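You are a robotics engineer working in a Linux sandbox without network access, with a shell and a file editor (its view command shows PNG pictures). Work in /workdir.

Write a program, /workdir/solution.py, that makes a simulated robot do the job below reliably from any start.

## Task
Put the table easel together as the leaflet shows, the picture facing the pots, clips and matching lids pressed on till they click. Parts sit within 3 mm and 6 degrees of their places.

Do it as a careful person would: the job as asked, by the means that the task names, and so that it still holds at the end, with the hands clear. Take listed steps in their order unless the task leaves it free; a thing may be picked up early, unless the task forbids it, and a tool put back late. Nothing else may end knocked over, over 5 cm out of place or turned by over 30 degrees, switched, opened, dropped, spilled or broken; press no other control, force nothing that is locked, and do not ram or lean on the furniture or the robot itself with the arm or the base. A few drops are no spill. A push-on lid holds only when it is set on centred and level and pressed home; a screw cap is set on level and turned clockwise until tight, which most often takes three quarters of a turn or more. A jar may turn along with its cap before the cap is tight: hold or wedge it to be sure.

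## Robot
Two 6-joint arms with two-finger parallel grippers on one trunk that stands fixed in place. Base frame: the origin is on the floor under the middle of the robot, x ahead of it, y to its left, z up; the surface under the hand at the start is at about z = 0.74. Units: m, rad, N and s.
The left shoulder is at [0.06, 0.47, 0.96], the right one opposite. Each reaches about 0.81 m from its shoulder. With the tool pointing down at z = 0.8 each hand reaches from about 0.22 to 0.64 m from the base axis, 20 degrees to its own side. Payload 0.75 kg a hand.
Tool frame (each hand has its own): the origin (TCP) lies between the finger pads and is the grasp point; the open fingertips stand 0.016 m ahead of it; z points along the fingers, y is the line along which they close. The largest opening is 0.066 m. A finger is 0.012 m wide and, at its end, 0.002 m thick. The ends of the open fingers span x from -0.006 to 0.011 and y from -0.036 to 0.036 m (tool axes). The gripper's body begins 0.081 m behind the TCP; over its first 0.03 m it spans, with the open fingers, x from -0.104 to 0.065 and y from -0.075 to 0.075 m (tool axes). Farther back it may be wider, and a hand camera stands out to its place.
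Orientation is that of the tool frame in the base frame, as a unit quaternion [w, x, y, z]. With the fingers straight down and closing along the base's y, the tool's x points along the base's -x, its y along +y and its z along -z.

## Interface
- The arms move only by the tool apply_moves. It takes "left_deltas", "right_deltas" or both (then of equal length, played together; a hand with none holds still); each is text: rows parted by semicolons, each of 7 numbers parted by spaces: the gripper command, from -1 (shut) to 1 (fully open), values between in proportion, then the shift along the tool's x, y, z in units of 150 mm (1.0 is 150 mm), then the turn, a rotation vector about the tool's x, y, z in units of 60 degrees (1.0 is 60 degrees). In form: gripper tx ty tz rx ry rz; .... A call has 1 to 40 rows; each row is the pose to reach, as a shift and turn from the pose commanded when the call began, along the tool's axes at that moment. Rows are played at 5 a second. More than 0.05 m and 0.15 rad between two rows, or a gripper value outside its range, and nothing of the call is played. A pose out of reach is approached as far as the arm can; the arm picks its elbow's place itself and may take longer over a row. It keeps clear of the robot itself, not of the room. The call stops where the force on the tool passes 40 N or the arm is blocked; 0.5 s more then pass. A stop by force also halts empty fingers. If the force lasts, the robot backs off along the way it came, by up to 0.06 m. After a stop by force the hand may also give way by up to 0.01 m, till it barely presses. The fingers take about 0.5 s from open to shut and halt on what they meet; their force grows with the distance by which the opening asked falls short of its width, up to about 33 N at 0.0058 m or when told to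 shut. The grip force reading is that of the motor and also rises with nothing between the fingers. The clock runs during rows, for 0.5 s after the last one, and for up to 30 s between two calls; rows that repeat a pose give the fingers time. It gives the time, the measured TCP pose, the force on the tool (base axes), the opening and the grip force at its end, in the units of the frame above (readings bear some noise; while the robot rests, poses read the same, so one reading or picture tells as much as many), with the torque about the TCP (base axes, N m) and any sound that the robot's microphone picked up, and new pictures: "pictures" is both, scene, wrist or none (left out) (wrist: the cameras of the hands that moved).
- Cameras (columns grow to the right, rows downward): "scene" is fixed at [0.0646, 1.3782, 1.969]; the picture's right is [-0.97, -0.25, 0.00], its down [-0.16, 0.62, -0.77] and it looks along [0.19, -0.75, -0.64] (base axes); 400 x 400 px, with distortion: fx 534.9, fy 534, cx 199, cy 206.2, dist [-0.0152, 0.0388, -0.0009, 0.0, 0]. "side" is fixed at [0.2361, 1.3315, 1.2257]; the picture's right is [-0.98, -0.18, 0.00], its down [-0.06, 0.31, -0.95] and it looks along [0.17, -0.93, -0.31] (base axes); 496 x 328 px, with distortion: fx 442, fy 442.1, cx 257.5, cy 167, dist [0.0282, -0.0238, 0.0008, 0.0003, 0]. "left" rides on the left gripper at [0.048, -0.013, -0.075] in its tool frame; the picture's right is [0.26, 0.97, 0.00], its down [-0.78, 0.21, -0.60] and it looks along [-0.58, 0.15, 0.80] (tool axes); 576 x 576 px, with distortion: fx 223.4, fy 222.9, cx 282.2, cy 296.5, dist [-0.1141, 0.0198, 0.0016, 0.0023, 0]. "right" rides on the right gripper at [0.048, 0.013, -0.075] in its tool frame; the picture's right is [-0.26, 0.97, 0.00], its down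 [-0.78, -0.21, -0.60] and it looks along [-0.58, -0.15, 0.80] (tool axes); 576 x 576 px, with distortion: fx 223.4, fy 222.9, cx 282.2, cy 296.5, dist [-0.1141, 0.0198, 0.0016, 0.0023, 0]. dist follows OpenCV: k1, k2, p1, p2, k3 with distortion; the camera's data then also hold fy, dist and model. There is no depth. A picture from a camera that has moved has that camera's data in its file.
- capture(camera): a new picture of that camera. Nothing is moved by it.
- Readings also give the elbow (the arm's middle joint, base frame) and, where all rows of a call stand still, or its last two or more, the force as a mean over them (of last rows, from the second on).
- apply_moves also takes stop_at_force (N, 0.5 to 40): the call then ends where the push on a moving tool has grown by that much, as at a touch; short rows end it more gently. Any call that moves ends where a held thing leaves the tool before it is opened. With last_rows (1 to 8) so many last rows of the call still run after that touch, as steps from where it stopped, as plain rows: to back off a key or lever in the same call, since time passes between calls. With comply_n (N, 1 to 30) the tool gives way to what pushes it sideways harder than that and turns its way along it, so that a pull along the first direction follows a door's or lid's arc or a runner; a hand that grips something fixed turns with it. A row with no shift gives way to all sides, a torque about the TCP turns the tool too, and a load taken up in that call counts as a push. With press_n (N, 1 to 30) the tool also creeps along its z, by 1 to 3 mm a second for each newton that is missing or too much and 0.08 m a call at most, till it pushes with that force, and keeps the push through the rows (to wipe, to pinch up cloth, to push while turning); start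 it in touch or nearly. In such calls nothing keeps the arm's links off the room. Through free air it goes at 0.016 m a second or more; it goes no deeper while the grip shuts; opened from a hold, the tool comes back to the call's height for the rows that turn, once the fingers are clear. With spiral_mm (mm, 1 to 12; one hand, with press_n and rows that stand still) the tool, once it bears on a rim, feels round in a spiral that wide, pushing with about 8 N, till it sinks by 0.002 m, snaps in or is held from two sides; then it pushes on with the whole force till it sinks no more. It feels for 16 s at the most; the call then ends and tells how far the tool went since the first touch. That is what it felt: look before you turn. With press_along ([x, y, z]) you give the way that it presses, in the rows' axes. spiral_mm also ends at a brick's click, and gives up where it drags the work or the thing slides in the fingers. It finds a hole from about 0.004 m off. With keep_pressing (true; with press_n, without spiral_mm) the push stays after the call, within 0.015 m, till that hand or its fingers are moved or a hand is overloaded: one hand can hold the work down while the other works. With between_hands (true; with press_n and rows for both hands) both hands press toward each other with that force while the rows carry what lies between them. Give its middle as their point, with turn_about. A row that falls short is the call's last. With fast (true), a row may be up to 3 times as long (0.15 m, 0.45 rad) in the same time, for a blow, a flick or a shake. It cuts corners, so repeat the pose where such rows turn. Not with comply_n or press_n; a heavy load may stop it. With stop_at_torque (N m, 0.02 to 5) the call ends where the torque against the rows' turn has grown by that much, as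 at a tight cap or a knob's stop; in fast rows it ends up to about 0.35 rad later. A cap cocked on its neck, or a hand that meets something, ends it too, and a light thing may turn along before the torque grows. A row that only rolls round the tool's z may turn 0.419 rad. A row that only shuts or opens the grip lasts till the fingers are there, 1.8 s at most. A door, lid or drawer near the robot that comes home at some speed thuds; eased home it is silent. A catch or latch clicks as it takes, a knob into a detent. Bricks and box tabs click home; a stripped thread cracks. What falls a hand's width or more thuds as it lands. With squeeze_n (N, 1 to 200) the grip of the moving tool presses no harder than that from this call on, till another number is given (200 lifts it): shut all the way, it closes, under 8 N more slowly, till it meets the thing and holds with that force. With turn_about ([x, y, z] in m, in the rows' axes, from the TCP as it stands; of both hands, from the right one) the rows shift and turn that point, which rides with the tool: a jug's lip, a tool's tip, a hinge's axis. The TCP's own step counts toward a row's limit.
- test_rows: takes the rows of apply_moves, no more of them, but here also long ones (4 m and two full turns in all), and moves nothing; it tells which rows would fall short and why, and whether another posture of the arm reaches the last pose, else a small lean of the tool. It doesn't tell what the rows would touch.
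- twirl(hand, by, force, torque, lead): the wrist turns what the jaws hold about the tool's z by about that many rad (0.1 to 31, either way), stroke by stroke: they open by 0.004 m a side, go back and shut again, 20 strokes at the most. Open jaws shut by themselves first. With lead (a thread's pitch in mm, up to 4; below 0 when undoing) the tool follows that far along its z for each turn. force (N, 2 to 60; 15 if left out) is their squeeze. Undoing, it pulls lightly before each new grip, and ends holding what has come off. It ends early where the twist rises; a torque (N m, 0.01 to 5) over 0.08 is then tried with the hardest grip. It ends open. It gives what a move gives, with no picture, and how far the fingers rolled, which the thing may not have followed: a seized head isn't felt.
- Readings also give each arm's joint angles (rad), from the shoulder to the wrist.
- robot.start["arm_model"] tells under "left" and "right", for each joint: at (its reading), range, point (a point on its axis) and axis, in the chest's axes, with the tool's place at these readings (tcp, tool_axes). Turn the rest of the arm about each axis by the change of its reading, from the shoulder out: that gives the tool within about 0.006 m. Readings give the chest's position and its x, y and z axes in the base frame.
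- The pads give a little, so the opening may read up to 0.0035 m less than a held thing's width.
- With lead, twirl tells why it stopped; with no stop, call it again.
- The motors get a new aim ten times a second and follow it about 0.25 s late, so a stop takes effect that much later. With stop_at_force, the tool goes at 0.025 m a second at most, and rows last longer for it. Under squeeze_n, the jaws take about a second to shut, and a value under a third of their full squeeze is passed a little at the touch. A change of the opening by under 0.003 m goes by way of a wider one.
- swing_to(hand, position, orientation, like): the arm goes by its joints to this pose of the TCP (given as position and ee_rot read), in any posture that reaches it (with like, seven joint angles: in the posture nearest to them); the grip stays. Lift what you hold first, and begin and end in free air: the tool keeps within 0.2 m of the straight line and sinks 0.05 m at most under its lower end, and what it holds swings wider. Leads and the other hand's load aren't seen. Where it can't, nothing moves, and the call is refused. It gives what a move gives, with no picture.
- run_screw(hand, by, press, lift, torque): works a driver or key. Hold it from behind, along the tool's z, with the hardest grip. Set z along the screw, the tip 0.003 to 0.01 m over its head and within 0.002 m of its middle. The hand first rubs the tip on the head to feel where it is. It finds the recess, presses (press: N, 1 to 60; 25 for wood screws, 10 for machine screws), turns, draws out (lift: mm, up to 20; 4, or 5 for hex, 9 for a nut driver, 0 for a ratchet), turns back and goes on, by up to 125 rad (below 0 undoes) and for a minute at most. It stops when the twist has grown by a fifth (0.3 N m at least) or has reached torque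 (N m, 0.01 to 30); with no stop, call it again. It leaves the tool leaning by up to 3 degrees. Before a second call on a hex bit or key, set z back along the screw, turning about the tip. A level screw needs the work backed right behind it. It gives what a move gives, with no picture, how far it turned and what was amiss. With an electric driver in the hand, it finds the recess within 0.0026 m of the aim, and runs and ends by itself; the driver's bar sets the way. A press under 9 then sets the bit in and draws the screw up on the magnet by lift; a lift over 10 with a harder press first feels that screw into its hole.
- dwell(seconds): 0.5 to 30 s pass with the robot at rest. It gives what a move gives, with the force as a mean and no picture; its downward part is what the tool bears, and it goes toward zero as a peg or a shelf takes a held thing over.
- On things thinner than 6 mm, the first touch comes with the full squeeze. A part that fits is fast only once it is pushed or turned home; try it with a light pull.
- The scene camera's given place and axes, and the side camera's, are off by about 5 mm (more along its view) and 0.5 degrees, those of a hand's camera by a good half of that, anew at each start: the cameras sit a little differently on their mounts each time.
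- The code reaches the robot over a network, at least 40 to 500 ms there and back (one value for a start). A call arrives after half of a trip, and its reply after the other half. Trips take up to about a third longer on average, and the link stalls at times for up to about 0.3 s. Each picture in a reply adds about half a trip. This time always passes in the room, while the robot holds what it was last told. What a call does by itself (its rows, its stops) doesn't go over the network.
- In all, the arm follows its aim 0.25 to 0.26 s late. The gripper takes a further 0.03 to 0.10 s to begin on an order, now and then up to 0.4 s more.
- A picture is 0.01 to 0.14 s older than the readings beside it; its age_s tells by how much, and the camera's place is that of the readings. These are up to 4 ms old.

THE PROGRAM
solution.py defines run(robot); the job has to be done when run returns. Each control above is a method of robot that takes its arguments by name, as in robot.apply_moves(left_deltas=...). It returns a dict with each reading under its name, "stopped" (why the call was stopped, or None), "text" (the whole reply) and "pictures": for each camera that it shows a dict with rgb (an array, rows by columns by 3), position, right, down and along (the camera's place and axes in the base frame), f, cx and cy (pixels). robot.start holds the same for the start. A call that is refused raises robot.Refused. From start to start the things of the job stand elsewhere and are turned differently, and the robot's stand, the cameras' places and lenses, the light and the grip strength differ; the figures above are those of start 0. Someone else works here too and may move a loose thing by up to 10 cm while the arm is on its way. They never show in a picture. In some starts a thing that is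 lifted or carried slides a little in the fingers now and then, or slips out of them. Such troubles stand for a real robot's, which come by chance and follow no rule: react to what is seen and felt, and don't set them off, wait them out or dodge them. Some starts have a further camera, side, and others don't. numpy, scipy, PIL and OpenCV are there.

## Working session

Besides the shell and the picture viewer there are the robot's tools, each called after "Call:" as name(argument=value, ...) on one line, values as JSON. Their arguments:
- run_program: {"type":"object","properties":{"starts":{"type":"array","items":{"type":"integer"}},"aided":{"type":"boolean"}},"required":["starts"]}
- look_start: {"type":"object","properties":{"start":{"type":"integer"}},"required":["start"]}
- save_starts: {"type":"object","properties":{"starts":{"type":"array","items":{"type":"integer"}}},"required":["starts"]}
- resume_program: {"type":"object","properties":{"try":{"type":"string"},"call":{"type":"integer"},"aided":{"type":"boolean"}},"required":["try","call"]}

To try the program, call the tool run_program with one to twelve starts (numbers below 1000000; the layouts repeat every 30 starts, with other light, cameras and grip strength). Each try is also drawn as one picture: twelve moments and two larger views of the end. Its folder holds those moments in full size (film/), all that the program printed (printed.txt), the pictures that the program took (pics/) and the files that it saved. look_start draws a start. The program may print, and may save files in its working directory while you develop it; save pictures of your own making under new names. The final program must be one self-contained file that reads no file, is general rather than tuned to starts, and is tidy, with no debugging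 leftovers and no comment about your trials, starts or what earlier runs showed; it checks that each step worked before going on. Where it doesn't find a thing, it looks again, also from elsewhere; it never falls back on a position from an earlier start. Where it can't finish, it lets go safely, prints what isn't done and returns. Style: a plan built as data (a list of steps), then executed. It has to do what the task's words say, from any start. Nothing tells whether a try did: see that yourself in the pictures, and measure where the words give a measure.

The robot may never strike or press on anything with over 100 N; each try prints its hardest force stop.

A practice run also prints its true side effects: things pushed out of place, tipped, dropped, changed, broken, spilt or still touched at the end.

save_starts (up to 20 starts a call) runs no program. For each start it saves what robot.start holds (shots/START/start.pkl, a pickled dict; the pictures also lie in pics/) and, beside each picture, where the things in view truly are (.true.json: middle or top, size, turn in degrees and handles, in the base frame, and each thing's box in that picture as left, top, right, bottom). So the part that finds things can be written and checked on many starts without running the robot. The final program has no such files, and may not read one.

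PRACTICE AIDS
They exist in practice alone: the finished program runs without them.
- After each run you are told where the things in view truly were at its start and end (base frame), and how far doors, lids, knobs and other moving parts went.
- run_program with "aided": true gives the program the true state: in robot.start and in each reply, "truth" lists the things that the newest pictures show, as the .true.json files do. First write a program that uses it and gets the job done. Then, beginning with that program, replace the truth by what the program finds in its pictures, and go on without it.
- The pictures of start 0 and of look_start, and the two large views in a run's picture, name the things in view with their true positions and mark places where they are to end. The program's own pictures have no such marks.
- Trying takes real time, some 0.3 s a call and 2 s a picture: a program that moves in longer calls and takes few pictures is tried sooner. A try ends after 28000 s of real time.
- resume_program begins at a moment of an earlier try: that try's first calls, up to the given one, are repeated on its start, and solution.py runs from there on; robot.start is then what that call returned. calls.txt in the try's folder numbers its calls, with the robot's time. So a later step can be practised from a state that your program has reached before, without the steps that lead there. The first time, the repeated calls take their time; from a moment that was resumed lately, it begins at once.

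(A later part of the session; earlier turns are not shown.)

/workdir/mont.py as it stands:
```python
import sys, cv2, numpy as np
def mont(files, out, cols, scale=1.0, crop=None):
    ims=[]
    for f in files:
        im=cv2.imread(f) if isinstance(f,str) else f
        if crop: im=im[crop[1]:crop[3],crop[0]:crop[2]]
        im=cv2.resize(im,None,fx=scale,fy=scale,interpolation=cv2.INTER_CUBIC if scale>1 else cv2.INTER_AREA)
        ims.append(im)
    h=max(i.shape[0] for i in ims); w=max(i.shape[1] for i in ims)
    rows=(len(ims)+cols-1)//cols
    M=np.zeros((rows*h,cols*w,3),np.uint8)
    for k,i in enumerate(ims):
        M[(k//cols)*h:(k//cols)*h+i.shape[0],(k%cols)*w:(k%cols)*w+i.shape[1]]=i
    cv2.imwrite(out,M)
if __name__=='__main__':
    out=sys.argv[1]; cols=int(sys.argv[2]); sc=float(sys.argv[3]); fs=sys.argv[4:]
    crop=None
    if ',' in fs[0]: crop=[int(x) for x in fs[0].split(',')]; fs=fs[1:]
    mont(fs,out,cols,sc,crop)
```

```bash
cd /workdir && cat src/k_hand.py src/k_insert.py src/k_relay.py
```

```text
# ---------------------------------------------------------------- taking and leaving things

IN_HAND = spread([2.5, 0.5, 2.5], [1, 3, 1])  # how unsure a held thing's pose is, about the pinch and in the tool's axes


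class Lost(Trouble):
    """A thing is not where it was thought to be."""

    def __init__(self, thing, how):
        super().__init__(f'the {thing.kind.name} {how}')
        self.thing = thing


class Hands(Scene):
    """Taking things, seeing how they lie in the hand, and setting them down."""

    def approach(self, arm, T, short=0):
        """Brings the tool to a pose, or to so far short of it; the other arm makes way if it has to."""
        arm.trim = np.eye(4)
        (ease, goal), other = arm.ease(T), arm.partner
        if ease < -0.01:
            raise Trouble(f'the {arm.name} arm does not reach that far')
        crowded = not other.load and self.space(arm, arm.between(arm.q, goal), []).min() < 0.035
        nodes = None if crowded else self.route(arm, goal)
        if nodes is None and not other.load:
            self.park(other)
        self.travel(arm, goal, nodes, short)

    def grasp(self, arm, thing, number, variant=0):
        """Takes hold of a thing by one of its kind's grips, looking at it on the way."""
        kind = thing.kind
        grip, width = kind.variants[variant] @ kind.grips[number], kind.widths[number]
        arm.opening = min(width + kind.gapes[variant], OPEN)
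        self.approach(arm, thing.T @ grip @ pose(-Z * BACK))
        standoff = arm.T
        try:
            for back, sd in ((BACK / 2, spread(5, 2.5)), (0, spread(2, 1))):
                planned = thing.T @ grip
                if not self.confirm(thing, [self.look(arm)], sd):
                    raise Lost(thing, 'is not in its place')
                if apart(planned, thing.T @ grip)[0] > 0.012:
                    raise Trouble(f'the {kind.name} has shifted')
                arm.close_in(thing.T @ grip @ pose(-Z * back), 0.012)
            arm.fingers(0)
            print('  width', arm.width)  # DEV
            if not -0.0045 < arm.width - width < 0.003:
                arm.fingers(max(arm.width, width) + 2 * PLAY)
                raise Lost(thing, 'is not between the fingers')
        except Trouble:
            arm.line(standoff, 0.015)
            raise
        at_pinch = pose(-PINCH) @ inv(arm.T) @ thing.T @ grip @ pose(PINCH)
        thing.carrier, arm.load, arm.grip = arm, thing, number
        between_pads = nudge(np.eye(4), twist_to(np.eye(4), at_pinch) * [1, 0, 1, 0, 1, 0])
        thing.relative = pose(PINCH) @ between_pads @ pose(-PINCH) @ inv(kind.grips[number])

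    def check_grip(self, arm):
        thing = arm.load
        if thing and arm.width < thing.kind.widths[arm.grip] - 0.004:
            thing.ride(None)
            arm.load = None
            raise Lost(thing, 'has slipped out')

    def inspect(self, arm):
        """Sees how the held thing lies between the fingers."""
        self.check_grip(arm)
        thing, view, fits = arm.load, self.look(arm), []
        for slack in (1, 3, 6):
            T = match([view], [(thing.kind, thing.T)], IN_HAND * slack ** np.array([1, 0, 1, 0.4, 1, 0.4]), (), arm.T @ pose(PINCH)) @ thing.T
            fits.append(Sighting(view, thing.kind, T, spread(0.5, 0.5)))
            if fits[-1].quality > 0.75:
                break
        best = max(fits, key=lambda sighting: sighting.quality)
        if best.quality > 0.55:
            thing.T = best.T

    def lift(self, arm, by):
        arm.line(shifted(arm.T, by), 0.012)
        self.check_grip(arm)

    def carry(self, arm, T):
        """Brings the held thing to a pose, allowing for how it has shifted in the hand on the way."""
        self.approach(arm, T @ inv(arm.load.relative), 0.05)
        self.inspect(arm)
        self.approach(arm, T @ inv(arm.load.relative))
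        self.check_grip(arm)

    def set_down(self, arm, T):
        """Sets the held thing on the table."""
        thing = arm.load
        self.carry(arm, shifted(T, way_out(thing)))
        arm.close_in(shifted(T, Z * 0.012) @ inv(thing.relative))
        arm.press(shifted(T, np.outer([0.007, 0.003, 0, -0.003], Z)) @ inv(thing.relative), -Z, [0, 0.5, 1, 2])
        self.release(arm)
        thing.T = T
        if not self.confirm(thing, [self.look(arm)], spread(5, 3)):
            raise Lost(thing, 'is not where it was set down')

    def hand_over(self, arm, T, number, variant):
        """Holds the thing out at a pose, for the other hand to take by a grip."""
        self.carry(arm, T)
        self.grasp(arm.partner, arm.load, number, variant)
        self.open_hand(arm)

    def release(self, arm, carrier=None):
        arm.load.ride(carrier)
        self.open_hand(arm)

    def open_hand(self, arm):
        """Opens the fingers and draws the hand back along them."""
        thing, arm.load = arm.load, None
        arm.fingers(thing.kind.widths[arm.grip] + 2 * PLAY)
        arm.line(arm.T @ pose(-Z * BACK), 0.015)

    def compare(self, views, bearers=(), sd=spread(3, 1)):
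        """Fits the base, some parts on it, what the hands hold and the arms' trims to pictures of one moment.

        Returns how well each thing fitted, from 0 to 1."""
        fixed, held = [self.base, *bearers], [view.arm.load for view in views if view.arm.load]
        sight = lambda view, thing, T, sd: (thing, Sighting(view, thing.kind, T, sd, self.blockers(thing)))
        seen = []
        for view in views:
            motion = match([view], [(thing.kind, thing.T) for thing in fixed], sd, self.blockers(*fixed))
            seen += [sight(view, thing, motion @ thing.T, spread(1.5, 1)) for thing in fixed]
        self.reconcile(views, seen, [self.base], sd)
        before = {thing: thing.relative for thing in [*bearers, *held]}
        for thing in [*bearers, *held]:
            pivot, slack = (thing.carrier.T @ pose(PINCH), IN_HAND) if thing in held else (thing.T, SEATED)
            thing.T = match(views, [(thing.kind, thing.T)], slack, self.blockers(thing), pivot) @ thing.T
        seen = [sight(view, thing, thing.T, spread(1, 0.7)) for view in views for thing in [*fixed, *held]]
        self.reconcile(views, seen, [*fixed, *held], sd / 3)
        quality = {thing: np.average([0] + [s.quality for t, s in seen if t is thing], weights=[3] + [s.count for t, s in seen if t is thing])
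                   for thing in [*fixed, *held]}
        for thing, relative in before.items():
            thing.relative = thing.relative if quality[thing] > 0.45 else relative
        return quality

    def reconcile(self, views, seen, things, sd):
        """Moves the things and trims the arms so that they agree with the sightings."""
        arms = list({view.arm: None for view in views})
        seen = [(thing, sighting.weigh(spread(0.15, 0.05))) for thing, sighting in seen if sighting.quality > 0.45]
        pivots = [arm.T for arm in arms] + [t.carrier.T @ pose(PINCH) if t.carrier in self.arms else t.T for t in things]
        spreads = [spread(1.5, 0.4)] * len(arms)
        spreads += [sd * [1, 1, 0.01, 0.01, 0.01, 1] if t is self.base else IN_HAND if t.carrier in self.arms else SEATED for t in things]
        cameras, poses = {view: view.T for view in views}, {thing: thing.T for thing in self.things}

        def motions(x):
            own = dict(zip([*arms, *things], np.array(pivots) @ pose(x[:, :3], x[:, 3:]) @ inv(np.array(pivots))))
            return lambda body: own.get(getattr(body, 'carrier', None), np.eye(4)) @ own.get(body, np.eye(4))

        def misfits(x):
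            moved = motions(x)
            return [sighting.misfit(moved(sighting.view.arm) @ cameras[sighting.view], moved(thing) @ poses[thing]) for thing, sighting in seen]

        moved = motions(adjust(spreads, misfits))
        for arm in arms:
            arm.trim = moved(arm) @ arm.trim
        for thing in things:
            thing.T = moved(thing) @ poses[thing]
        for view in views:
            view.arm.place(view)


SEATED = spread(1, 1.5)


# ---------------------------------------------------------------- setting a part in

HOOKING = [(3, -5, 5, 0), (0, -5, 5, 1.5), (0, -3, 5, 2.5), (0, -1, 5, 2.5), (0, 1, 5, 2.5), (0, 3, 5, 2.5), (0, 5, 5, 2.5), (0, 6.5, 5, 2.5),
           (-2, 5.5, 4.5, 3), (-4, 3.5, 3, 3), (-6, 1.5, 1.5, 3), (-8, 0, 0, 3)]
LOWERING = [(1, 0, 0, 0), (-1, 0, 0, 0), (-3, 0, 0, 0), (-5, 0, 0, 0), (-7, 0, 0, 0.5), (-8, 0, 0, 1)]
# Rows of: height over the rim (mm), slide (mm), tilt (degrees) and push (N).


class Insertion:
    """One hand sets the part that it holds into its place, while the other hand's camera watches."""

    def __init__(self, job, arm, step, entry):
        self.job, self.arm, self.observer, self.step, self.entry = job, arm, arm.partner, step, entry
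        self.part, self.bearers, self.turn, self.give = arm.load, [bearer.part for bearer in step.on], np.eye(4), step.give()
        self.rows = HOOKING if step.hook else LOWERING

    @property
    def target(self):
        return self.job.base.T @ self.give @ self.entry

    def tool(self, height, slide=0, tilt=0):
        """The tool's pose with the part at a height over its place, slid (mm) and tilted (degrees) about its hooking edge."""
        edge = self.turn @ pose(X * self.step.hook)
        motion = edge @ pose((slide * MM, 0, height)) @ spin(Y, np.sign(self.step.hook) * tilt * DEG) @ inv(edge)
        return self.job.base.T @ self.give @ nudge(self.entry, self.step.righted(height)) @ motion @ inv(self.part.relative)

    def miss(self):
        """From where the part's joints belong to where they are."""
        return apply(inv(self.target) @ self.part.T, self.step.joints) - self.step.joints

    def height(self):
        return self.miss()[:, 2].max()

    def say(self, label, quality={}):  # DEV
        print('    %-6s' % label, (self.miss() / MM).round(1).tolist(), (twist_to(np.eye(4), inv(self.target) @ self.part.T)[3:] / DEG).round(1), self.arm.force, np.round(list(quality.values()), 2))  # DEV

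    def look(self):
        job = self.job
        for sd in (spread(3, 1), spread(8, 2.5)):
            job.check_grip(self.arm)
            quality = job.compare([job.look(self.arm), job.look(self.observer)], self.bearers, sd)
            self.say('look', quality)  # DEV
            if max(quality[thing] for thing in [job.base, *self.bearers]) > 0.6 and quality[self.part] > 0.45:
                return
            job.inspect(self.arm)
        raise Lost(job.base, f'or the {self.step.name} cannot be made out')

    def watch(self):
        """Brings the other hand's camera to where it shows the joints from another side than this hand's does."""
        joints = apply(self.target, self.step.joints + Z * (self.step.depth + 0.004))
        own = unit(self.arm.camera(self.arm.q)[:3, 3] - joints.mean(0))
        points = (joints[:, None] + RANDOM.normal(size=(12, 3)).clip(-1, 1) * [0.015, 0.015, 0.004]).reshape(-1, 3)
        ranges = np.array([0.13, 0.17, 0.22, 0.28]) + norm(np.ptp(joints, axis=0)) / 4
        self.observer.opening = OPEN
        self.job.visit(self.observer, self.job.viewpoints(self.observer, points, ranges, [self.part], lambda sight: -0.6 * abs(sight @ own)))

    def press(self, poses, forces):
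        return self.arm.press(poses, -self.target[:3, 2], forces)

    def enter(self):
        """Lowers the part from where it hovers until it is some way in. False if it has landed on the rim."""
        arm, depth = self.arm, self.step.depth
        self.look()
        self.give = self.step.give()
        arm.line(self.tool(depth + 0.014, *self.rows[0][1:3]), 0.008)
        self.say('line')  # DEV
        arm.drift = np.zeros(6)
        for height in (0.0095, 0.005):
            arm.close_in(self.tool(depth + height, *self.rows[0][1:3]))
            self.say('close')  # DEV
        self.press([self.tool(depth + height * MM, slide, tilt) for height, slide, tilt, _ in self.rows], [row[3] for row in self.rows])
        self.say('in')  # DEV
        if self.step.clicks and arm.clicks:
            return True
        self.look()
        return self.height() < depth - 0.0025

    def seat(self):
        """Lowers the part the rest of the way and presses, ever harder, until it is home. False if it does not get there."""
        arm, step = self.arm, self.step
        heights = np.linspace(self.height(), 0, int(max(self.height(), 0) / 0.003) + 2)
        self.press([self.tool(height) for height in heights], np.linspace(0, 2, len(heights)))
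        self.say('down')  # DEV
        for force in range(5, step.force + 1, 5):
            if arm.clicks if step.clicks else self.height() < 0.001:
                break
            self.press([self.tool(0)] * 3, [force - 2, force, force])
            self.say('push%d' % force)  # DEV
        return arm.clicks if step.clicks else self.height() < 0.004

    def leave(self):
        """Eases off and leaves the part centred."""
        job, arm, step = self.job, self.arm, self.step
        self.give[0, 3] *= step.kind.round
        for _ in range(3):
            self.press([self.tool(self.miss()[:, 2].mean())], [0])
            self.say('ease')  # DEV
            if step.kind not in (PICTURE, CLIP) or abs(self.miss()[0, 0]) < MM:
                break
        job.release(arm, job.base)
        step.part, self.part.relative = self.part, step.place @ inv(nudge(step.entry, step.righted(0))) @ self.part.relative

    def run(self):
        job, arm, step = self.job, self.arm, self.step
        job.carry(arm, self.tool(step.depth + HOVER) @ self.part.relative)
        self.watch()
        job.ck('hover')  # DEV
        arm.clicks = 0
        for _ in range(4):
            if self.enter() and self.seat():
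                return self.leave()
            job.lift(arm, self.target[:3, 2] * (step.depth + HOVER - self.height()))
            self.turn = self.turn @ spin(Z, np.pi)
        step.failed_holds.append((arm, arm.grip))
        raise Trouble(f'the {step.name} does not go in')


# ---------------------------------------------------------------- choosing arm and grip

OUTLINE = np.array([(3, 0, 5, 10), (2, 0, -20, 24), (0, 0, -52, 36), (0, -48, -92, 32), (0, 48, -92, 32), (0, 0, -110, 42), (0, 0, -160, 42),
                    (50, 0, -93, 28), (-82, 0, -113, 32)]) * MM  # a few balls round the gripper


@dataclass(eq=False)
class Station:
    """A pose at which a thing is taken or left, with what each hold costs there and under which variant."""
    T: np.ndarray
    costs: np.ndarray
    variants: np.ndarray
    aloft: bool = False


class Relay:
    """Finds the cheapest chain of holds that brings a thing to a goal. A hold is an arm with one of the kind's grips.

    From one hold to the next, the thing is set on the table or handed over in the air."""

    def __init__(self, hands, kind, whim=0):
        self.hands, self.kind = hands, kind
        self.holds = list(itertools.product(hands.arms, range(len(kind.grips))))
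        pinches = apply(kind.grips, PINCH[None])[:, 0] - kind.shape.middle
        effort = 12 * norm(pinches[:, :2], axis=1) + 6 * pinches[:, 2] + 0.6 * kind.grips[:, 2, 2]
        self.efforts = 1 + np.tile(effort - effort.min(), 2) + whim * RANDOM.random(len(self.holds))

    def station(self, solids, T, rise, aloft=False, **needs):
        merits = np.hstack([self.hands.holds(arm, self.kind, T, rise, solids, **needs) for arm in self.hands.arms])
        in_slot = self.kind is RAIL and T[2, 3] > TABLE + 0.008  # where tilting it would lever at the slot
        tilts = np.arccos(self.kind.variants[:len(merits), 2, 2].clip(-1, 1)) * (5 if in_slot else 1)
        costs = np.where(merits > 0, 1.5 * np.exp(-merits.clip(0) / 0.004) + 2 * np.exp(-merits.clip(0) / 0.0008), np.inf) + 5 * tilts[:, None]
        if self.kind.round:  # it is carried upright, so forearm and wrist should have little to roll
            q = np.hstack([arm.solve((T @ self.kind.symmetries)[:, None] @ self.kind.grips) for arm in self.hands.arms])
            now = [arm.q * (arm.load is not None and arm.grip == grip) for arm, grip in self.holds]
            costs += (q - now) ** 2 @ [0, 0, 0, 0.2, 0, 0.1]
        return Station(T, costs.min(0), costs.argmin(0), aloft)

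    def start(self, thing):
        if thing.carrier is None:
            return self.station(self.hands.solids(thing), thing.T, way_out(thing), askew=True)
        held = np.array([hold == (thing.carrier, thing.carrier.grip) for hold in self.holds])
        return Station(thing.T, np.where(held, 0, np.inf), held * 0)

    def on_table(self, thing, count, shun=()):
        """Stations at free places, drawn by chance."""
        poses = pose(RANDOM.uniform((0.22, -0.55, TABLE), (0.64, 0.55, TABLE), (1500, 3)), np.outer(RANDOM.uniform(0, 2 * np.pi, 1500), Z))
        points, solids = apply(poses, self.kind.skin), [*self.hands.solids(thing), *shun]
        room = clearance(points, 0, solids[1:], 0.045)
        merits = room - 0.06 * apart(poses, thing.T)[0] + 0.03 * RANDOM.random(len(poses))
        usable = np.flatnonzero((room > 0.015) & self.hands.on_table(points).all(1))
        return [self.station(solids, poses[k], way_out(thing)) for k in usable[np.argsort(-merits[usable])[:count]]]

    def in_air(self, thing, count):
        poses = pose(RANDOM.uniform((0.3, -0.1, 0.95), (0.5, 0.1, 1.15), (count, 3)), Rotation.random(count, RANDOM).as_rotvec())
        poses = poses @ pose(-self.kind.shape.middle)
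        solids = self.hands.solids(thing)
        return [self.station(solids, T, Z * 0, aloft=True) for T in poses[clearance(apply(poses, self.kind.skin), 0, solids) > 0.03]]

    def clash(self, station, first, second):
        """Which of these holds cannot be had at once: those of one arm, and those whose hands would meet."""
        kind, count = self.kind, len(self.kind.grips)
        centres = [apply(kind.variants[station.variants[holds]] @ kind.grips[holds % count], OUTLINE[:, :3]) for holds in (first, second)]
        gaps = norm(centres[0][:, None, :, None] - centres[1][:, None], axis=-1) - OUTLINE[:, 3] - OUTLINE[:, 3:]
        return (gaps.min((2, 3)) < 0.025) | (first[:, None] // count == second // count)

    def chain(self, start, goals, stations):
        """The cost of the best chain, its first hold, and the station to which that leads with the hold that follows."""
        costs = np.array([goal.costs for goal in goals]) + self.efforts
        costs, sequels = costs.min(0), [(goals[k], None) for k in costs.argmin(0)]
        for _ in range(3):
            remaining = costs.copy()
            for station in stations:
                first, second = np.flatnonzero(station.costs < np.inf), np.flatnonzero(station.costs + remaining < np.inf)
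                if len(second):
                    onward = np.tile((station.costs + remaining)[second], (len(first), 1))
                    if station.aloft:
                        onward = np.where(self.clash(station, first, second), np.inf, onward + 1)
                    for hold, cost, then in zip(first, (station.costs + self.efforts)[first] + onward.min(1), second[onward.argmin(1)]):
                        if cost < costs[hold]:
                            costs[hold], sequels[hold] = cost, (station, then)
        hold = (start.costs + costs).argmin()
        return (start.costs + costs)[hold], hold, *sequels[hold]

    def plan(self, things, goals):
        """The first leg of the best way for one of the things to one of the goals."""
        starts, stations = [self.start(thing) for thing in things], [[] for _ in things]
        for patience in (3.5, 5, 6.5, 8, 10, np.inf):
            chains = [self.chain(start, goals, own) for start, own in zip(starts, stations)]
            best = np.argmin([cost - 3 * (start.T[2, 2] < 0.5) for start, (cost, *_) in zip(starts, chains)])
            cost, hold, station, then = chains[best]
            if cost < patience:
                T = station.T @ self.kind.symmetries[station.variants[hold]]
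                taker = (self.holds[then][1], abs(station.variants[then] - station.variants[hold])) if station.aloft else None
                return Leg(things[best], *self.holds[hold], starts[best].variants[hold], T, then is None, taker)
            for thing, start, own in zip(things, starts, stations):
                if start.costs.min() < np.inf and min(goal.costs.min() for goal in goals) < np.inf:
                    own += self.on_table(thing, 12) if self.kind not in (SIDE, PICTURE) else []
                    own += self.in_air(thing, 20) if self.kind in (SIDE, PICTURE, RAIL) and patience > 4 else []
        raise Stuck(things[RANDOM.integers(len(things))])


class Stuck(Trouble):
    """As things stand, there is no way to move a thing."""

    def __init__(self, thing):
        super().__init__(f'no hand can bring the {thing.kind.name} there')
        self.thing = thing


@dataclass
class Leg:
    """One carry: the thing, the hold and variant by which it is taken, and the pose to which it is brought."""
    thing: Thing
    arm: Arm
    grip: int
    variant: int
    T: np.ndarray
    last: bool
    taker: tuple  # the grip and variant by which the other hand takes the thing over, if it does
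```

```bash
cd /workdir && cat src/l_job.py; cat dev.py devrun.py mk.sh mka.sh
```

```text
# ---------------------------------------------------------------- the job

def between_poses(poses, count):
    """A smooth way along some poses."""
    track = np.c_[poses[:, :2, 3], np.unwrap(yaw_of(poses))]
    fine = np.array([np.interp(np.linspace(0, len(poses) - 1, count), np.arange(len(poses)), column) for column in track.T]).T
    mirrored = np.vstack([2 * fine[0] - fine[:0:-1], fine, 2 * fine[-1] - fine[-2::-1]])
    x, y, yaw = gaussian_filter1d(mirrored, 0.7 * count / len(poses), axis=0)[count - 1:2 * count - 1].T
    return pose(np.c_[x, y, np.full(count, TABLE)], np.outer(yaw, Z))


class Job(Hands):
    """Carries the plan out."""

    def __init__(self, robot):
        super().__init__(robot)
        self.stubborn, self.setbacks = set(), 0

    @property
    def troubles(self):
        """All that can go wrong; a ValueError comes of a fit or a search that has nothing to work on."""
        return Trouble, self.robot.Refused, ValueError

    def slide_base(self, way):
        """Pinches the base and slides it as far along a way as one grip allows."""
        riders = [thing for thing in self.things if thing.carrier is self.base]
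        way, options = between_poses(way, 2 * len(way) - 1), []
        solids = [self.solids(self.base, *riders) + [solid for thing in riders for solid in thing.boxes(T @ thing.relative)] for T in way]
        for arm in [arm for arm in self.arms if not arm.load]:
            worst = np.minimum.accumulate([self.holds(arm, BASE, T, Z * 0, around)[0] for T, around in zip(way, solids)])
            counts = (worst > 0.002).sum(0)
            worth = counts * np.where(BASE.fitting, 1, 0.4) + np.where(worst > 0.002, worst, 1).min(0) * 100 - 3 * BASE.grips[:, 2, 2]
            number = np.where(counts > 1, worth, -9).argmax()
            options.append((worth[number] * (counts[number] > 1), arm.side, arm, number, counts[number]))
        _, _, arm, number, count = max(options)
        if count < 2:
            raise Trouble('no hand can slide the base')
        print('  slide', arm.name, BASE.fitting[number], count, 'of', len(way))  # DEV
        self.park(arm.partner)
        self.grasp(arm, self.base, number)
        arm.follow(arm.solve(way[1:count] @ inv(self.base.relative)))
        self.release(arm)
        self.base.T = level(self.base.T)
        if self.compare([self.look(arm)], sd=spread(8, 5))[self.base] < 0.6:
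            raise Lost(self.base, 'is not where it was slid to')

    def place_base(self, steps):
        """Slides the base to where the arms can do the steps, first clearing its way."""
        for _ in range(10):
            sites = Sites(self, steps)
            way, obstacles = sites.best()
            print('  base', self.base.T[:2, 3].round(2), round(yaw_of(self.base.T) / DEG), '->', way[-1][:2, 3].round(2), round(yaw_of(way[-1]) / DEG), [t.kind.name for t in obstacles])  # DEV
            for thing in obstacles:
                self.put_aside(thing, [solid for T in way for solid in self.base.boxes(T)] + sites.built(way[-1], len(steps)))
            if not set(obstacles) & self.stubborn:
                if len(way) == 1:
                    return
                self.slide_base(way)

    def put_aside(self, thing, shun):
        """Sets a thing down elsewhere, clear of some solids; if that can't be done, it counts as stubborn."""
        relay = Relay(self, thing.kind)
        try:
            for _ in range(3):
                leg = relay.plan([thing], relay.on_table(thing, 30, shun) or [relay.start(thing)])
                self.carry_out(leg)
                if leg.last:
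                    return self.set_down(leg.arm, leg.T)
        except Stuck:
            self.stubborn.add(thing)

    def carry_out(self, leg):
        """Takes the thing and, unless this is the last leg, brings it to its station."""
        print('  leg', leg.thing.kind.name, leg.thing.T[:3, 3].round(2), leg.arm.name, (apply(leg.thing.kind.grips[leg.grip], PINCH[None])[0] / MM).round(), 'lean %.0f' % (np.arccos(-leg.thing.kind.grips[leg.grip][2, 2]) / DEG), 'variant', leg.variant, leg.T[:3, 3].round(2), leg.last, leg.taker)  # DEV
        if not leg.arm.load:
            self.grasp(leg.arm, leg.thing, leg.grip, leg.variant)
            self.lift(leg.arm, way_out(leg.thing))
        if leg.taker:
            self.hand_over(leg.arm, leg.T, *leg.taker)
        elif not leg.last:
            self.set_down(leg.arm, leg.T)

    def fit(self, step):
        """Brings a part to its place, over as many legs as it takes."""
        for _ in range(5):
            relay, T = Relay(self, step.kind, 0.5 * self.setbacks), self.base.T @ step.give() @ step.entry
            loose = [thing for thing in self.all(step.kind) if thing.carrier is None]
            over_base = [thing for thing in loose if distances(np.r_[thing.middle[:2], TABLE], self.base.boxes()[0]) < 0.001]
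            things = [arm.load for arm in self.arms if arm.load] or over_base or loose
            if not things:
                raise Lost(Thing(step.kind, T), 'is nowhere to be seen')
            goal = relay.station(self.solids(*things), T, way_in(step, T), sways=step.sways())
            goal.costs += np.where(np.tile(step.kind.fitting, 2), [3 * step.failed_holds.count(hold) for hold in relay.holds], np.inf)
            leg = relay.plan(things, [goal])
            self.carry_out(leg)
            if leg.last:
                return Insertion(self, leg.arm, step, step.entry @ inv(T) @ leg.T).run()
        raise Trouble(f'the {step.name} does not get to its place')

    def verify(self, step):
        """Measures how a step's part has come to lie, if need be from elsewhere, and notes whether that is its place."""
        part, parts = step.part, [other.part for other in [*step.on, step]]
        for attempt in range(3):
            if attempt:
                self.peer(part.middle, part.kind.shape.radius / 2)
            views, fits = [self.look(arm) for arm in self.arms], []
            for part.relative in (step.home(), part.relative):
                fits.append((self.compare(views, parts)[part], len(fits), part.relative))
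                if fits[-1][0] > 0.85:
                    break
            quality, _, part.relative = max(fits)
            print('    left', *[(other.error() / spread(1, 1)).round(1) for other in [*step.on, step]], [round(fit[0], 2) for fit in fits])  # DEV
            step.done = quality > 0.55 and (step.within(5, 10) if step.clicks else step.within(2.7, 5.8))
            if step.done:
                return
        if quality < 0.55:
            raise Lost(step.undo(), 'is not in its place')

    def do(self, step):
        """Fits a part. If it is off its place it is fitted anew, but a small error is not chased for ever."""
        print(step.name)  # DEV
        if step.part is None:
            self.fit(step)
        self.verify(step)
        if not step.done and not (step.refits > 1 and step.within(5, 10)):
            step.refits += 1
            step.undo()
            raise Trouble(f'the {step.name} is not quite in its place')
        self.ck(step.name)  # DEV

    def push_back(self, step):
        """With shut fingers, pushes the foot of the picture back until it lies against the sides, if a hand can get at it."""
        spot = self.base.T @ step.place @ at(0, -3, 32)
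        turns = np.array(list(itertools.product(range(-50, 51, 25), range(100, 141, 10), range(0, 360, 30)))) * DEG
        tools = spot @ spin(Z, turns[:, 0]) @ spin(X, -turns[:, 1]) @ spin(Z, turns[:, 2]) @ pose(-PINCH - Z * 0.0065)
        way, options = spot[:3, 1], []
        for arm in self.arms:
            ease, q = arm.ease(np.array([shifted(tools, -way * 0.02), tools]))
            space = np.minimum(self.space(arm, q[0], self.solids(), 0), self.space(arm, q[1], self.solids(step.part), 0))
            merits = np.minimum(np.minimum(ease.min(0), 0.02), space) + 0.005 * tools[:, :3, 2] @ way
            options.append((merits.max(), arm.side, arm, tools[merits.argmax()]))
        merit, _, arm, tool = max(options)
        print('  push', arm.name, merit, tool[:3, 2] @ way)  # DEV
        if merit < 0.008:
            return
        arm.opening, tool = 0, inv(self.base.T) @ tool
        self.approach(arm, shifted(self.base.T @ tool, -way * 0.02))
        if self.compare([self.look(arm)], [side.part for side in step.on])[self.base] < 0.6:
            raise Lost(self.base, 'cannot be made out')
        arm.press(shifted(self.base.T @ tool, np.outer(np.arange(-16, 3, 2) * MM, way)), way, np.linspace(-4, 2, 10).clip(0))
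        print('  pushed', (inv(self.base.T @ tool) @ arm.T)[:3, 3] @ tool[:3, :3].T / MM)  # DEV
        arm.line(shifted(self.base.T @ tool, -way * 0.025))
        arm.opening, step.part.relative = OPEN, shifted(step.place, X * step.error()[0])

    def centre(self, step):
        """Pinches the picture and slides it sideways to its place. False if no hand can get at it."""
        merits = np.array([self.holds(arm, PICTURE, step.part.T, Z * 0, self.solids(step.part))[0] for arm in self.arms])
        side, number = np.unravel_index((merits - 0.02 * abs(PICTURE.grips[:, 0, 3]) - (merits <= 0)).argmax(), merits.shape)
        if merits[side, number] <= 0:
            return False
        arm, centred = self.arms[side], shifted(step.part.relative, -X * step.error()[0])
        try:
            self.grasp(arm, step.part, number)
            insertion = Insertion(self, arm, step, centred)
            insertion.look()
            insertion.leave()
        except Lost as lost:
            raise Trouble(lost) from lost  # it has not been lifted, so there is no need to search for it
        finally:
            if arm.load:
                self.release(arm, self.base)
            step.part.carrier, step.part.relative = self.base, step.place
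        return True

    def face(self, step, steps):
        """Measures from the front how the picture lies, and takes the clips to have moved with it."""
        part = step.part
        for _ in range(3):
            arm = self.peer(part.middle, 0.1, -5 * part.T[:3, 1])
            if arm:
                views, bearers = [self.look(arm)], [side.part for side in step.on]
                self.compare(views, bearers)
                part.T = match(views, [(PICTURE, part.T)], spread([8, 1, 0.5], 0.5), self.blockers(part), part.T) @ part.T
                for clip in [other for other in steps if step in other.on]:
                    clip.part.relative = clip.give() @ clip.home()
                quality = self.compare(views, [*bearers, part])[part]
                print('    face', round(quality, 2), (step.error() / spread(1, 1)).round(1))  # DEV
                if quality > 0.7:
                    return step.error()
        raise Trouble(f'the {step.name} cannot be made out')

    def look_over(self, steps):
        """Sets the picture right if later steps have shifted it, and sees that every part is still in its place."""
        picture = next(step for step in steps if step.kind is PICTURE)
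        for attempt in range(4):
            sideways, back, _, tilt = self.face(picture, steps)[:4]
            foot = (back + 0.115 * tilt) / 2  # it rests on the sides 0.115 m up, so both tell where its foot is
            moved = abs(sideways) > 2 * MM and self.centre(picture)
            if attempt and not moved and foot > -2 * MM:
                break
            self.push_back(picture)
        unseen = [step for step in steps if step.kind not in POTS.values()]
        for _ in range(4):
            if unseen and self.peer(np.mean([step.part.middle for step in unseen], 0), 0.1):
                quality = self.compare([self.look(arm) for arm in self.arms], [step.part for step in unseen])
                print('    over', *[f'{step.name} {quality[step.part]:.2f} {(step.error()[:3] / MM).round(1)}' for step in unseen], sep='\n      ')  # DEV
                unseen = [step for step in unseen if quality[step.part] < 0.5 or not step.within(3, 6)]
        for step in unseen:
            step.done = False

    def recover(self, trouble, steps):
        """Gets the hands clear after something went wrong, and finds out again where things are if need be."""
        try:
            for arm in self.arms:
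                self.check_grip(arm)
        except Lost as lost:
            print(lost)
            trouble = lost
        for arm in self.arms:
            self.back_off(arm)
        if isinstance(trouble, Lost):
            self.search(trouble.thing)
        elif isinstance(trouble, Stuck):
            self.make_room(trouble.thing, steps)
        elif self.setbacks % 3 == 1:
            self.take_stock(self.sweep())

    def make_room(self, thing, steps):
        """By turns: takes a closer look at a thing that no hand can move, moves the easel, and clears its neighbour away."""
        neighbours = [other for other in self.all(RAIL, CLIP, *POTS.values(), *LIDS.values()) if other.carrier is None and other is not thing]
        gaps = [clearance(apply(thing.T, thing.kind.skin)[None], 0, other.boxes(), 0.08)[0] for other in neighbours]
        if self.setbacks % 3 == 0 and thing.carrier is None:
            self.search(thing)
        elif self.setbacks % 3 == 2 and thing.carrier is None and min(gaps, default=1) < 0.08:
            self.put_aside(neighbours[np.argmin(gaps)], [(pose(thing.middle), Z * 0.01, thing.kind.shape.radius + 0.08)])
        else:
            self.place_base(steps)

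    def attempt(self, task, subject, steps):
        """Does a task, again and again until it has worked. False if it never does."""
        for self.setbacks in range(9):
            try:
                task(subject)
                return True
            except self.troubles as trouble:
                print(trouble)
                isinstance(trouble, ValueError) and print('END', __import__('traceback').format_exc()[-300:])  # DEV
                self.ck('trouble')  # DEV
                try:
                    self.recover(trouble, steps)
                except self.troubles as more:
                    print(more)
                self.unknown = []
        return False

    def work(self, steps):
        """Places the base, does the steps in their order and looks the easel over; it stops at a task that can't be done."""
        tasks = [(self.place_base, steps), *[(self.do, step) for step in steps], (self.look_over, steps)]
        return all(self.attempt(task, subject, steps) for task, subject in tasks)

    def prepare(self):
        """Finds everything and returns the plan, or None."""
        for _ in range(3):
            try:
                self.survey()
                return leaflet_steps(self.wells)
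            except self.troubles as trouble:
                print(trouble)

    def let_go(self):
        """Sets down whatever is still held and takes the hands away."""
        for arm in self.arms * 2:
            try:
                if arm.load:
                    relay = Relay(self, arm.load.kind)
                    leg = relay.plan([arm.load], relay.on_table(arm.load, 40))
                    self.set_down(arm, leg.T)
                self.park(arm)
            except self.troubles as trouble:
                print(trouble)


def run(robot):
    job = Job(robot)
    steps = job.prepare()
    if steps is None:
        print('Nothing is done: the parts could not be made out.')
        return
    finished = job.work(steps)
    job.let_go()
    left = [step.name for step in steps if not step.done] + ['the last check'] * (not finished)
    print('Not done: ' + ', '.join(left) if left else 'The easel is put together.')
"""development helpers: saving / restoring the program's state"""
import pickle,types,core,numpy as np
from core import *
KINDS={k.name:k for k in [BASE,SIDE,RAIL,PICTURE,CLIP,BLOCK,REST,LEAFLET,*POTS.values(),*LIDS.values()]}
class P(pickle.Pickler):
    def __init__(s,f,robot): super().__init__(f); s.robot=robot
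    def persistent_id(s,o):
        if isinstance(o,Kind): return 'k'+o.name
        if o is s.robot: return 'robot'
class U(pickle.Unpickler):
    def __init__(s,f,robot): super().__init__(f); s.robot=robot
    def persistent_load(s,i): return s.robot if i=='robot' else KINDS[i[1:]]
def save(job,name):
    with open(name,'wb') as f: P(f,job.robot).dump(job)
def restore(name,robot=None,cls=None):
    job=U(open(name,'rb'),robot or types.SimpleNamespace()).load()
    if cls: job.__class__=cls
    job.arms[0].partner,job.arms[1].partner=job.arms[::-1]
    return job
def view_of(job,png,width=.0659,other_q=None):
    import json
    P=json.load(open(png[:-4]+'.json')); P['rgb']=cv2.imread(png)[...,::-1].copy(); arm=job.arms['left' in png.split('/')[-1]]; o=job.arms[arm is job.arms[0]]
    v=View(P); v.arm=arm; v.q=arm.joints(arm.given_camera(P)@inv(arm.given_mount)); v.hands=[(arm,v.q,width),(o,o.q if other_q is None else other_q,o.width)]
    return arm.place(v)
def views_of(job,d):
    import glob
    return [view_of(job,f) for f in sorted(glob.glob(d+'/pics/*.png')) if '/000_' not in f]

class Log:
    """robot proxy: counts calls, keeps replies"""
    def __init__(s,robot,n=0): s.robot,s.n,s.start,s.Refused,s.rows=robot,n,robot.start,robot.Refused,[]
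    def __getattr__(s,name):
        f=getattr(s.robot,name)
        def g(**k):
            r=f(**k); s.n+=1; s.last=r
            if name!='capture' and (r.get('stopped') or 'heard' in r['text'] or 'sound' in r['text']): print('   #%d'%s.n,name,'stopped:',r.get('stopped'),[l for l in r['text'].split('\n') if 'sound' in l or 'heard' in l])
            return r
        return g
def fmt(t): return '[%5.1f %5.1f %5.1f |%5.1f %5.1f %5.1f]'%(*(t[:3]/MM),*(t[3:]/DEG))
def overlay(job,views,name,things=None,w=576):
    from off import draw
    ims=[]
    for v in views:
        im=np.ascontiguousarray(255*(v.rgb[...,::-1]/255.)**.8).astype(np.uint8); k=w/576; im=cv2.resize(im,None,fx=k,fy=k,interpolation=cv2.INTER_CUBIC)
        for t in things or job.things:
            for u in v.outline(t.kind.shape,t.T,job.blockers(t),4)[1]: cv2.circle(im,tuple(np.round(((u+.5)*k-.5)*4).astype(int)),3,(255,0,255),-1,cv2.LINE_AA,2)
        ims.append(im)
    cv2.imwrite(name,np.hstack(ims))
class Dev(Job):
    verbose=True
    def ck(s,label): save(s,'ck_%03d_%s.pkl'%(s.robot.n,label.replace(' ','_')))
    def compare(s,views,bearers=(),*a,**k):
        ts=[s.base,*bearers,*[a.load for a in s.arms if a.load]]; b={t:t.relative.copy() for t in ts}; tr={v.arm:v.arm.T for v in views}
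        if s.verbose: save_views(s,views,'cmp_%03d.pkl'%s.robot.n)
        q=super().compare(views,bearers,*a,**k)
        if s.verbose: overlay(s,views,'o_%03d.jpg'%s.robot.n)
        if s.verbose>1:
            print('  #%d compare'%s.robot.n,*['%s%s'%(a.name[0],fmt(twist_to(T,a.T))) for a,T in tr.items()])
            for t in ts: print('      %-10s q %.2f'%(t.kind.name,q[t]),fmt(twist_to(b[t],t.relative)))
        return q
    def confirm(s,thing,views,sd):
        T=thing.T; r=super().confirm(thing,views,sd)
        if s.verbose and len(views)==1:
            print('  #%d confirm'%s.robot.n,thing.kind.name,r,fmt(twist_to(T,thing.T))); overlay(s,views,'o_%03d.jpg'%s.robot.n)
        return r
def save_views(job,views,name):
    job._views=[(copy.copy(v),cv2.imencode('.png',v.rgb)[1]) for v in views]
    for v,_ in job._views: v.rgb=v.free=None
    save(job,name); del job._views
def load_views(name):
    job=restore(name,cls=Job); V=[]
    for v,png in job._views:
        v.rgb=cv2.imdecode(png,1); v.free=np.ones(v.rgb.shape[:2],np.uint8); V.append(v.arm.place(v))
    return job,V
def resume(path,robot,cls=None):
    import glob,os
    f=glob.glob('/workdir/runs/'+path+'*')[0]; job=restore(f,Log(robot,int(os.path.basename(f).split('_')[1])),cls or Dev)
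    for a in job.arms:
        if not hasattr(a,'drift'): a.drift=np.zeros(6)
        a.clicks=0
    return job
def zoom(job,views,things,name='/workdir/v/a.png',w=560,pad=14,show=None):
    ims=[]
    for v in views:
        P=np.vstack([v.outline(t.kind.shape,t.T,job.blockers(t),3)[1] for t in things]+[np.zeros((0,2))])
        if not len(P): continue
        lo=np.maximum(P.min(0)-pad,0).astype(int); s=int((P.max(0)+pad-lo).max()); k=w/s
        im=cv2.resize(np.ascontiguousarray(255*(v.rgb[lo[1]:lo[1]+s,lo[0]:lo[0]+s,::-1]/255.)**.7).astype(np.uint8),None,fx=k,fy=k,interpolation=cv2.INTER_CUBIC)
        for t in show or job.things:
            for u in v.outline(t.kind.shape,t.T,job.blockers(t),4)[1]: cv2.circle(im,tuple(np.round(((u-lo+.5)*k-.5)*4).astype(int)),4,(255,0,255),-1,cv2.LINE_AA,2)
        ims.append(im)
    from mont import mont
    mont(ims,name,min(len(ims),3))

def fresh_steps(job):
    old=job.steps; job.steps=leaflet_steps(job.wells)
    for a,b in zip(old,job.steps): b.part,b.done=a.part,a.done
    return job.steps

def main(robot,path=None,only=()):
    import traceback,time,contextlib,re
    with open('log.txt','w',buffering=1) as f, contextlib.redirect_stdout(f):
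        job=resume(path,robot) if path else Dev(Log(robot))
        try:
            if not path:
                job.survey(); job.steps=leaflet_steps(job.wells); job.ck('survey')
            else: fresh_steps(job)
            if path:
                all(job.attempt(job.do,s,job.steps) for s in job.steps if not s.done and (not only or any(o in s.name for o in only))) and not only and job.attempt(job.look_over,job.steps,job.steps)
            else: job.work(job.steps)
            job.let_go()
            print('END not done:',[s.name for s in job.steps if not s.done],'cpu %.0f'%time.process_time())
        except Exception:
            print('\n'.join('END '+l for l in traceback.format_exc().split('\n')[-5:])); job.ck('crash')
    last=None
    for l in open('log.txt'):
        if re.match('the |no |not |END|.*Refused|.*stopped: [^N]',l) and l!=last: print(l.rstrip()[:150]); last=l
def pic_of(run,call):
    import glob
    caps=[int(l.split()[0]) for l in open('/workdir/runs/%s/calls.txt'%run) if 'capture' in l]
    return [f for f in sorted(glob.glob('/workdir/runs/%s/pics/*.png'%run)) if '/000_' not in f][caps.index(call)]
def auto(robot,paths,only=()):
    import glob
    def gap(p):
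        j=restore(glob.glob('/workdir/runs/'+p+'*')[0],cls=Job)
        return sum(norm(a.tool(a.q)[:3,3]-robot.start[a.name+'_position']) for a in j.arms)
    main(robot,min(paths,key=gap),only)
import sys; sys.path.insert(0,'/workdir')
from dev import *
def run(robot): main(robot)
#!/bin/bash
# mk.sh run_start/ck_NNN [only...]
p=$1; shift; o=""; for x in "$@"; do o="$o'$x',"; done
printf "import sys; sys.path.insert(0,'/workdir')\nfrom dev import *\ndef run(robot): main(robot,'$p',($o))\n" > /workdir/solution.py
#!/bin/bash
# mka.sh "only1,only2" ck...
o=$1; shift; p=""; for x in "$@"; do p="$p'$x',"; done
printf "import sys; sys.path.insert(0,'/workdir')\nfrom dev import *\ndef run(robot): auto(robot,[$p],[x for x in '$o'.split(',') if x])\n" > /workdir/solution.py
```

```bash
cd /workdir && ls runs/051_start46 | grep -v "^o_\|^cmp" | head -60; grep -n "clip" runs/051_start46/log.txt | head -40; cat off.py | head -60; cat t12.py
```

```text
calls.txt
ck_045_survey.pkl
ck_083_hover.pkl
ck_101_left_side.pkl
ck_112_hover.pkl
ck_127_right_side.pkl
ck_140_hover.pkl
ck_155_top_rail.pkl
ck_167_hover.pkl
ck_181_lower_rail.pkl
ck_194_hover.pkl
ck_208_picture.pkl
ck_219_hover.pkl
ck_275_trouble.pkl
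ck_298_hover.pkl
ck_314_left_clip.pkl
ck_326_hover.pkl
ck_372_trouble.pkl
ck_382_trouble.pkl
ck_402_hover.pkl
ck_458_trouble.pkl
ck_480_hover.pkl
ck_526_trouble.pkl
ck_547_hover.pkl
ck_598_trouble.pkl
ck_633_hover.pkl
ck_669_trouble.pkl
ck_690_hover.pkl
ck_741_trouble.pkl
ck_762_hover.pkl
ck_818_trouble.pkl
ck_853_hover.pkl
ck_899_trouble.pkl
film
film.png
log.txt
pics
printed.txt
solution.py
85:left clip
86:  leg clip [0.66 0.3  0.76] left [ 0.  0. 20.] lean 40 variant 1 [0.42 0.05 0.91] True None
87:  #210 confirm clip True [  0.6   0.5  -0.0 |  1.0  -0.3  -0.1]
88:  #212 confirm clip True [ -0.2   0.1   0.1 | -0.1   0.1   0.2]
134:the left clip does not go in
135:left clip
136:  leg clip [0.43 0.06 1.02] left [ 0.  0. 20.] lean 40 variant 0 [0.31 0.26 0.74] False None
138:  #285 confirm clip True [  1.0  -2.1  -0.6 | -0.4   1.2  -2.2]
139:  leg clip [0.4  0.36 0.74] left [ 0.  0. 20.] lean 0 variant 0 [0.43 0.05 0.91] True None
140:  #288 confirm clip True [ -0.6   0.6  -0.4 |  1.1   0.9  -0.4]
141:  #290 confirm clip True [ -0.1   0.6  -0.1 |  0.6   0.5   0.2]
155:right clip
156:  leg clip [0.31 0.26 0.74] left [ 0.  0. 20.] lean 30 variant 1 [0.54 0.01 0.91] True None
157:  #317 confirm clip True [  1.3   1.3   0.3 |  0.2  -0.4   0.6]
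158:  #319 confirm clip True [  0.1   0.0   1.7 |  0.6   0.1   0.2]
195:the right clip does not go in
196:right clip
197:  leg clip [0.55 0.01 0.96] left [ 0.  0. 20.] lean 30 variant 0 [0.35 0.19 0.74] False None
198:  #382 confirm clip False [  0.0   0.0   0.0 |  0.0   0.0   0.0]
199:the clip is not where it was set down
200:right clip
201:  leg clip [0.35 0.19 0.74] left [ 0.  0. 20.] lean 40 variant 0 [0.54 0.01 0.91] True None
202:  #393 confirm clip True [ -0.2  -1.1  -0.2 | -0.6  -0.5   0.2]
203:  #395 confirm clip True [  0.0   0.2   0.2 | -0.1  -0.3   0.3]
249:the right clip does not go in
250:right clip
251:  leg clip [0.56 0.01 1.02] left [ 0.  0. 20.] lean 40 variant 0 [0.6  0.42 0.74] False None
252:  #469 confirm clip True [  3.8  -1.1  -0.5 |  0.3  -0.3   0.5]
253:  leg clip [0.6  0.42 0.74] left [ 0.  0. 20.] lean 40 variant 1 [0.55 0.   0.91] True None
254:  #471 confirm clip True [  1.2  -0.4   0.7 |  0.2   0.0   0.2]
255:  #473 confirm clip True [ -0.3   0.2   0.2 |  0.1  -0.0   0.2]
291:the right clip does not go in
292:right clip
293:  leg clip [0.54 0.02 1.04] left [ 0.  0. 20.] lean 40 variant 0 [0.36 0.22 0.74] False None
294:  #536 confirm clip True [  2.7  -2.9  -0.4 | -0.4   0.2  -0.1]
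295:  leg clip [0.36 0.22 0.74] left [ 0.  0. 20.] lean 50 variant 1 [ 0.55 -0.    0.91] True None
296:  #538 confirm clip True [ -0.0  -0.8   0.5 |  0.0   0.1   0.1]
297:  #540 confirm clip True [  0.0   0.5   0.5 | -0.4   0.2   0.1]
338:the right clip does not go in
341:right clip
from core import *
import pickle,glob,json,time,types
from mont import mont
import layouts
STARTS=[0,2,5,7,9,13,18,19,21,26,28,29]
def load(s,run='012'):
    d=f'/workdir/runs/{run}_start{s}'; st,out=pickle.load(open(d+'/survey.pkl','rb'))
    robot=types.SimpleNamespace(start=st); arms={h:Arm(robot,h) for h in('right','left')}
    files=[f for f in sorted(glob.glob(d+'/pics/*.png')) if '/000_' not in f]; V=[]
    for f,(h,q,qa,qo) in zip(files,out):
        P=dict(st['pictures'][h]); P['rgb']=cv2.imread(f)[...,::-1].copy(); v=View(P); v.T=arms[h].camera(q); v.arm,v.q,v.width,v.qo=arms[h],q,.0659,qo; V.append(v)
    return arms,V
def truth(s):
    out=[]
    for t in layouts.truth(s%30):
        n=t['name']; c=n.split()[0]
        k={'easel base':BASE,'green easel side':SIDE,'orange cross rail':RAIL,'picture board':PICTURE,'black picture clip':CLIP,'slotted rest':REST,'slotted block':BLOCK,'easel leaflet':LEAFLET}.get(n) or (LIDS if 'lid' in n else POTS)[c]
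        R=spin(Z,t['yaw']*DEG)
        if k is RAIL and t['tilt']==90: R=R@spin(X,np.pi/2)
        out.append(Thing(k,pose(t['centre'])@R@pose(-k.shape.middle)))
    return out
def draw(v,items,w=400,g=.8,pad=12,full=False):
    P=np.vstack([v.outline(k.shape,T,(),2)[1] for k,T in items])
    lo,s=(np.zeros(2,int),576) if full or not len(P) else (np.maximum(P.min(0)-pad,0).astype(int),None)
    s=s or int((P.max(0)+pad-lo).max())
    im=255*(v.rgb[...,::-1]/255.)**g; im[v.free==0]*=[1,.8,.8]; im=im[lo[1]:lo[1]+s,lo[0]:lo[0]+s].astype(np.uint8); k=w/s; im=cv2.resize(im,None,fx=k,fy=k,interpolation=cv2.INTER_CUBIC if k>1 else cv2.INTER_AREA)
    for u in P: cv2.circle(im,tuple(np.round(((u-lo+.5)*k-.5)*4).astype(int)),3,(255,0,255),-1,cv2.LINE_AA,2)
    return im
def loadcal(s):
    arms,V=load(s); res=pickle.load(open('/workdir/cal012.pkl','rb'))[s]
    for h,a in arms.items(): a.mount,a.calibration=res[h]
    for v in V:
        a=v.arm; v.T=a.camera(v.q); v.free[485:]=0
        for sg in(-1,1):
            for p in finger(sg,.0659): v.hide(apply(a.true(v.q),p))
    for a in arms.values():
        c=np.vstack([v.colours(GRID[40:120:2,50:270:2])[0] for v in V if v.arm is a]).astype(float); b=(c[:,2]-c[:,0])/(c.sum(1)+30); blue=np.median(c[b>np.median(b)],0)
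        for v in V:
            if v.arm is a: v.blue=blue
    return arms,V
from dev import *
import glob,re,sys
ims=[]
for d,ns in (('045_start36',(182,186)),('045_start57',None),('045_start45',None),('045_start58',None)):
    if ns is None:
        for f in sorted(glob.glob('runs/'+d+'/ck_*hover.pkl')):
            j=restore(f,cls=Job)
            if sum(s.done for s in j.steps)==3: break
        n=int(re.search(r'ck_(\d+)',f).group(1)); ns=[int(c[-7:-4]) for c in sorted(glob.glob('runs/'+d+'/cmp_*.pkl')) if int(c[-7:-4])>n][1:3]
    for n in ns:
        j,V=load_views('runs/%s/cmp_%d.pkl'%(d,n)); arm=[a for a in j.arms if a.load][0]; j.compare(V,[s.part for s in j.steps[:2]])
        v=V[1]; P=v.project(apply(arm.load.T,RAIL.skin)); print(d,n)
        ends=apply(arm.load.T,np.array([[-.09,0,.01],[.09,0,.01]])); e=ends[norm(ends-v.T[:3,3],axis=1).argmin()]
        u=v.project(e[None])[0].astype(int); r=80; im=cv2.copyMakeBorder(v.rgb,r,r,r,r,0)[u[1]:u[1]+2*r,u[0]:u[0]+2*r,::-1]
        im=cv2.resize(np.ascontiguousarray(255*(im/255.)**.7).astype(np.uint8),None,fx=2.5,fy=2.5,interpolation=cv2.INTER_CUBIC)
        ims.append(im)
from mont import mont
mont(ims[::2]+ims[1::2],'v/a.png',4)
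```

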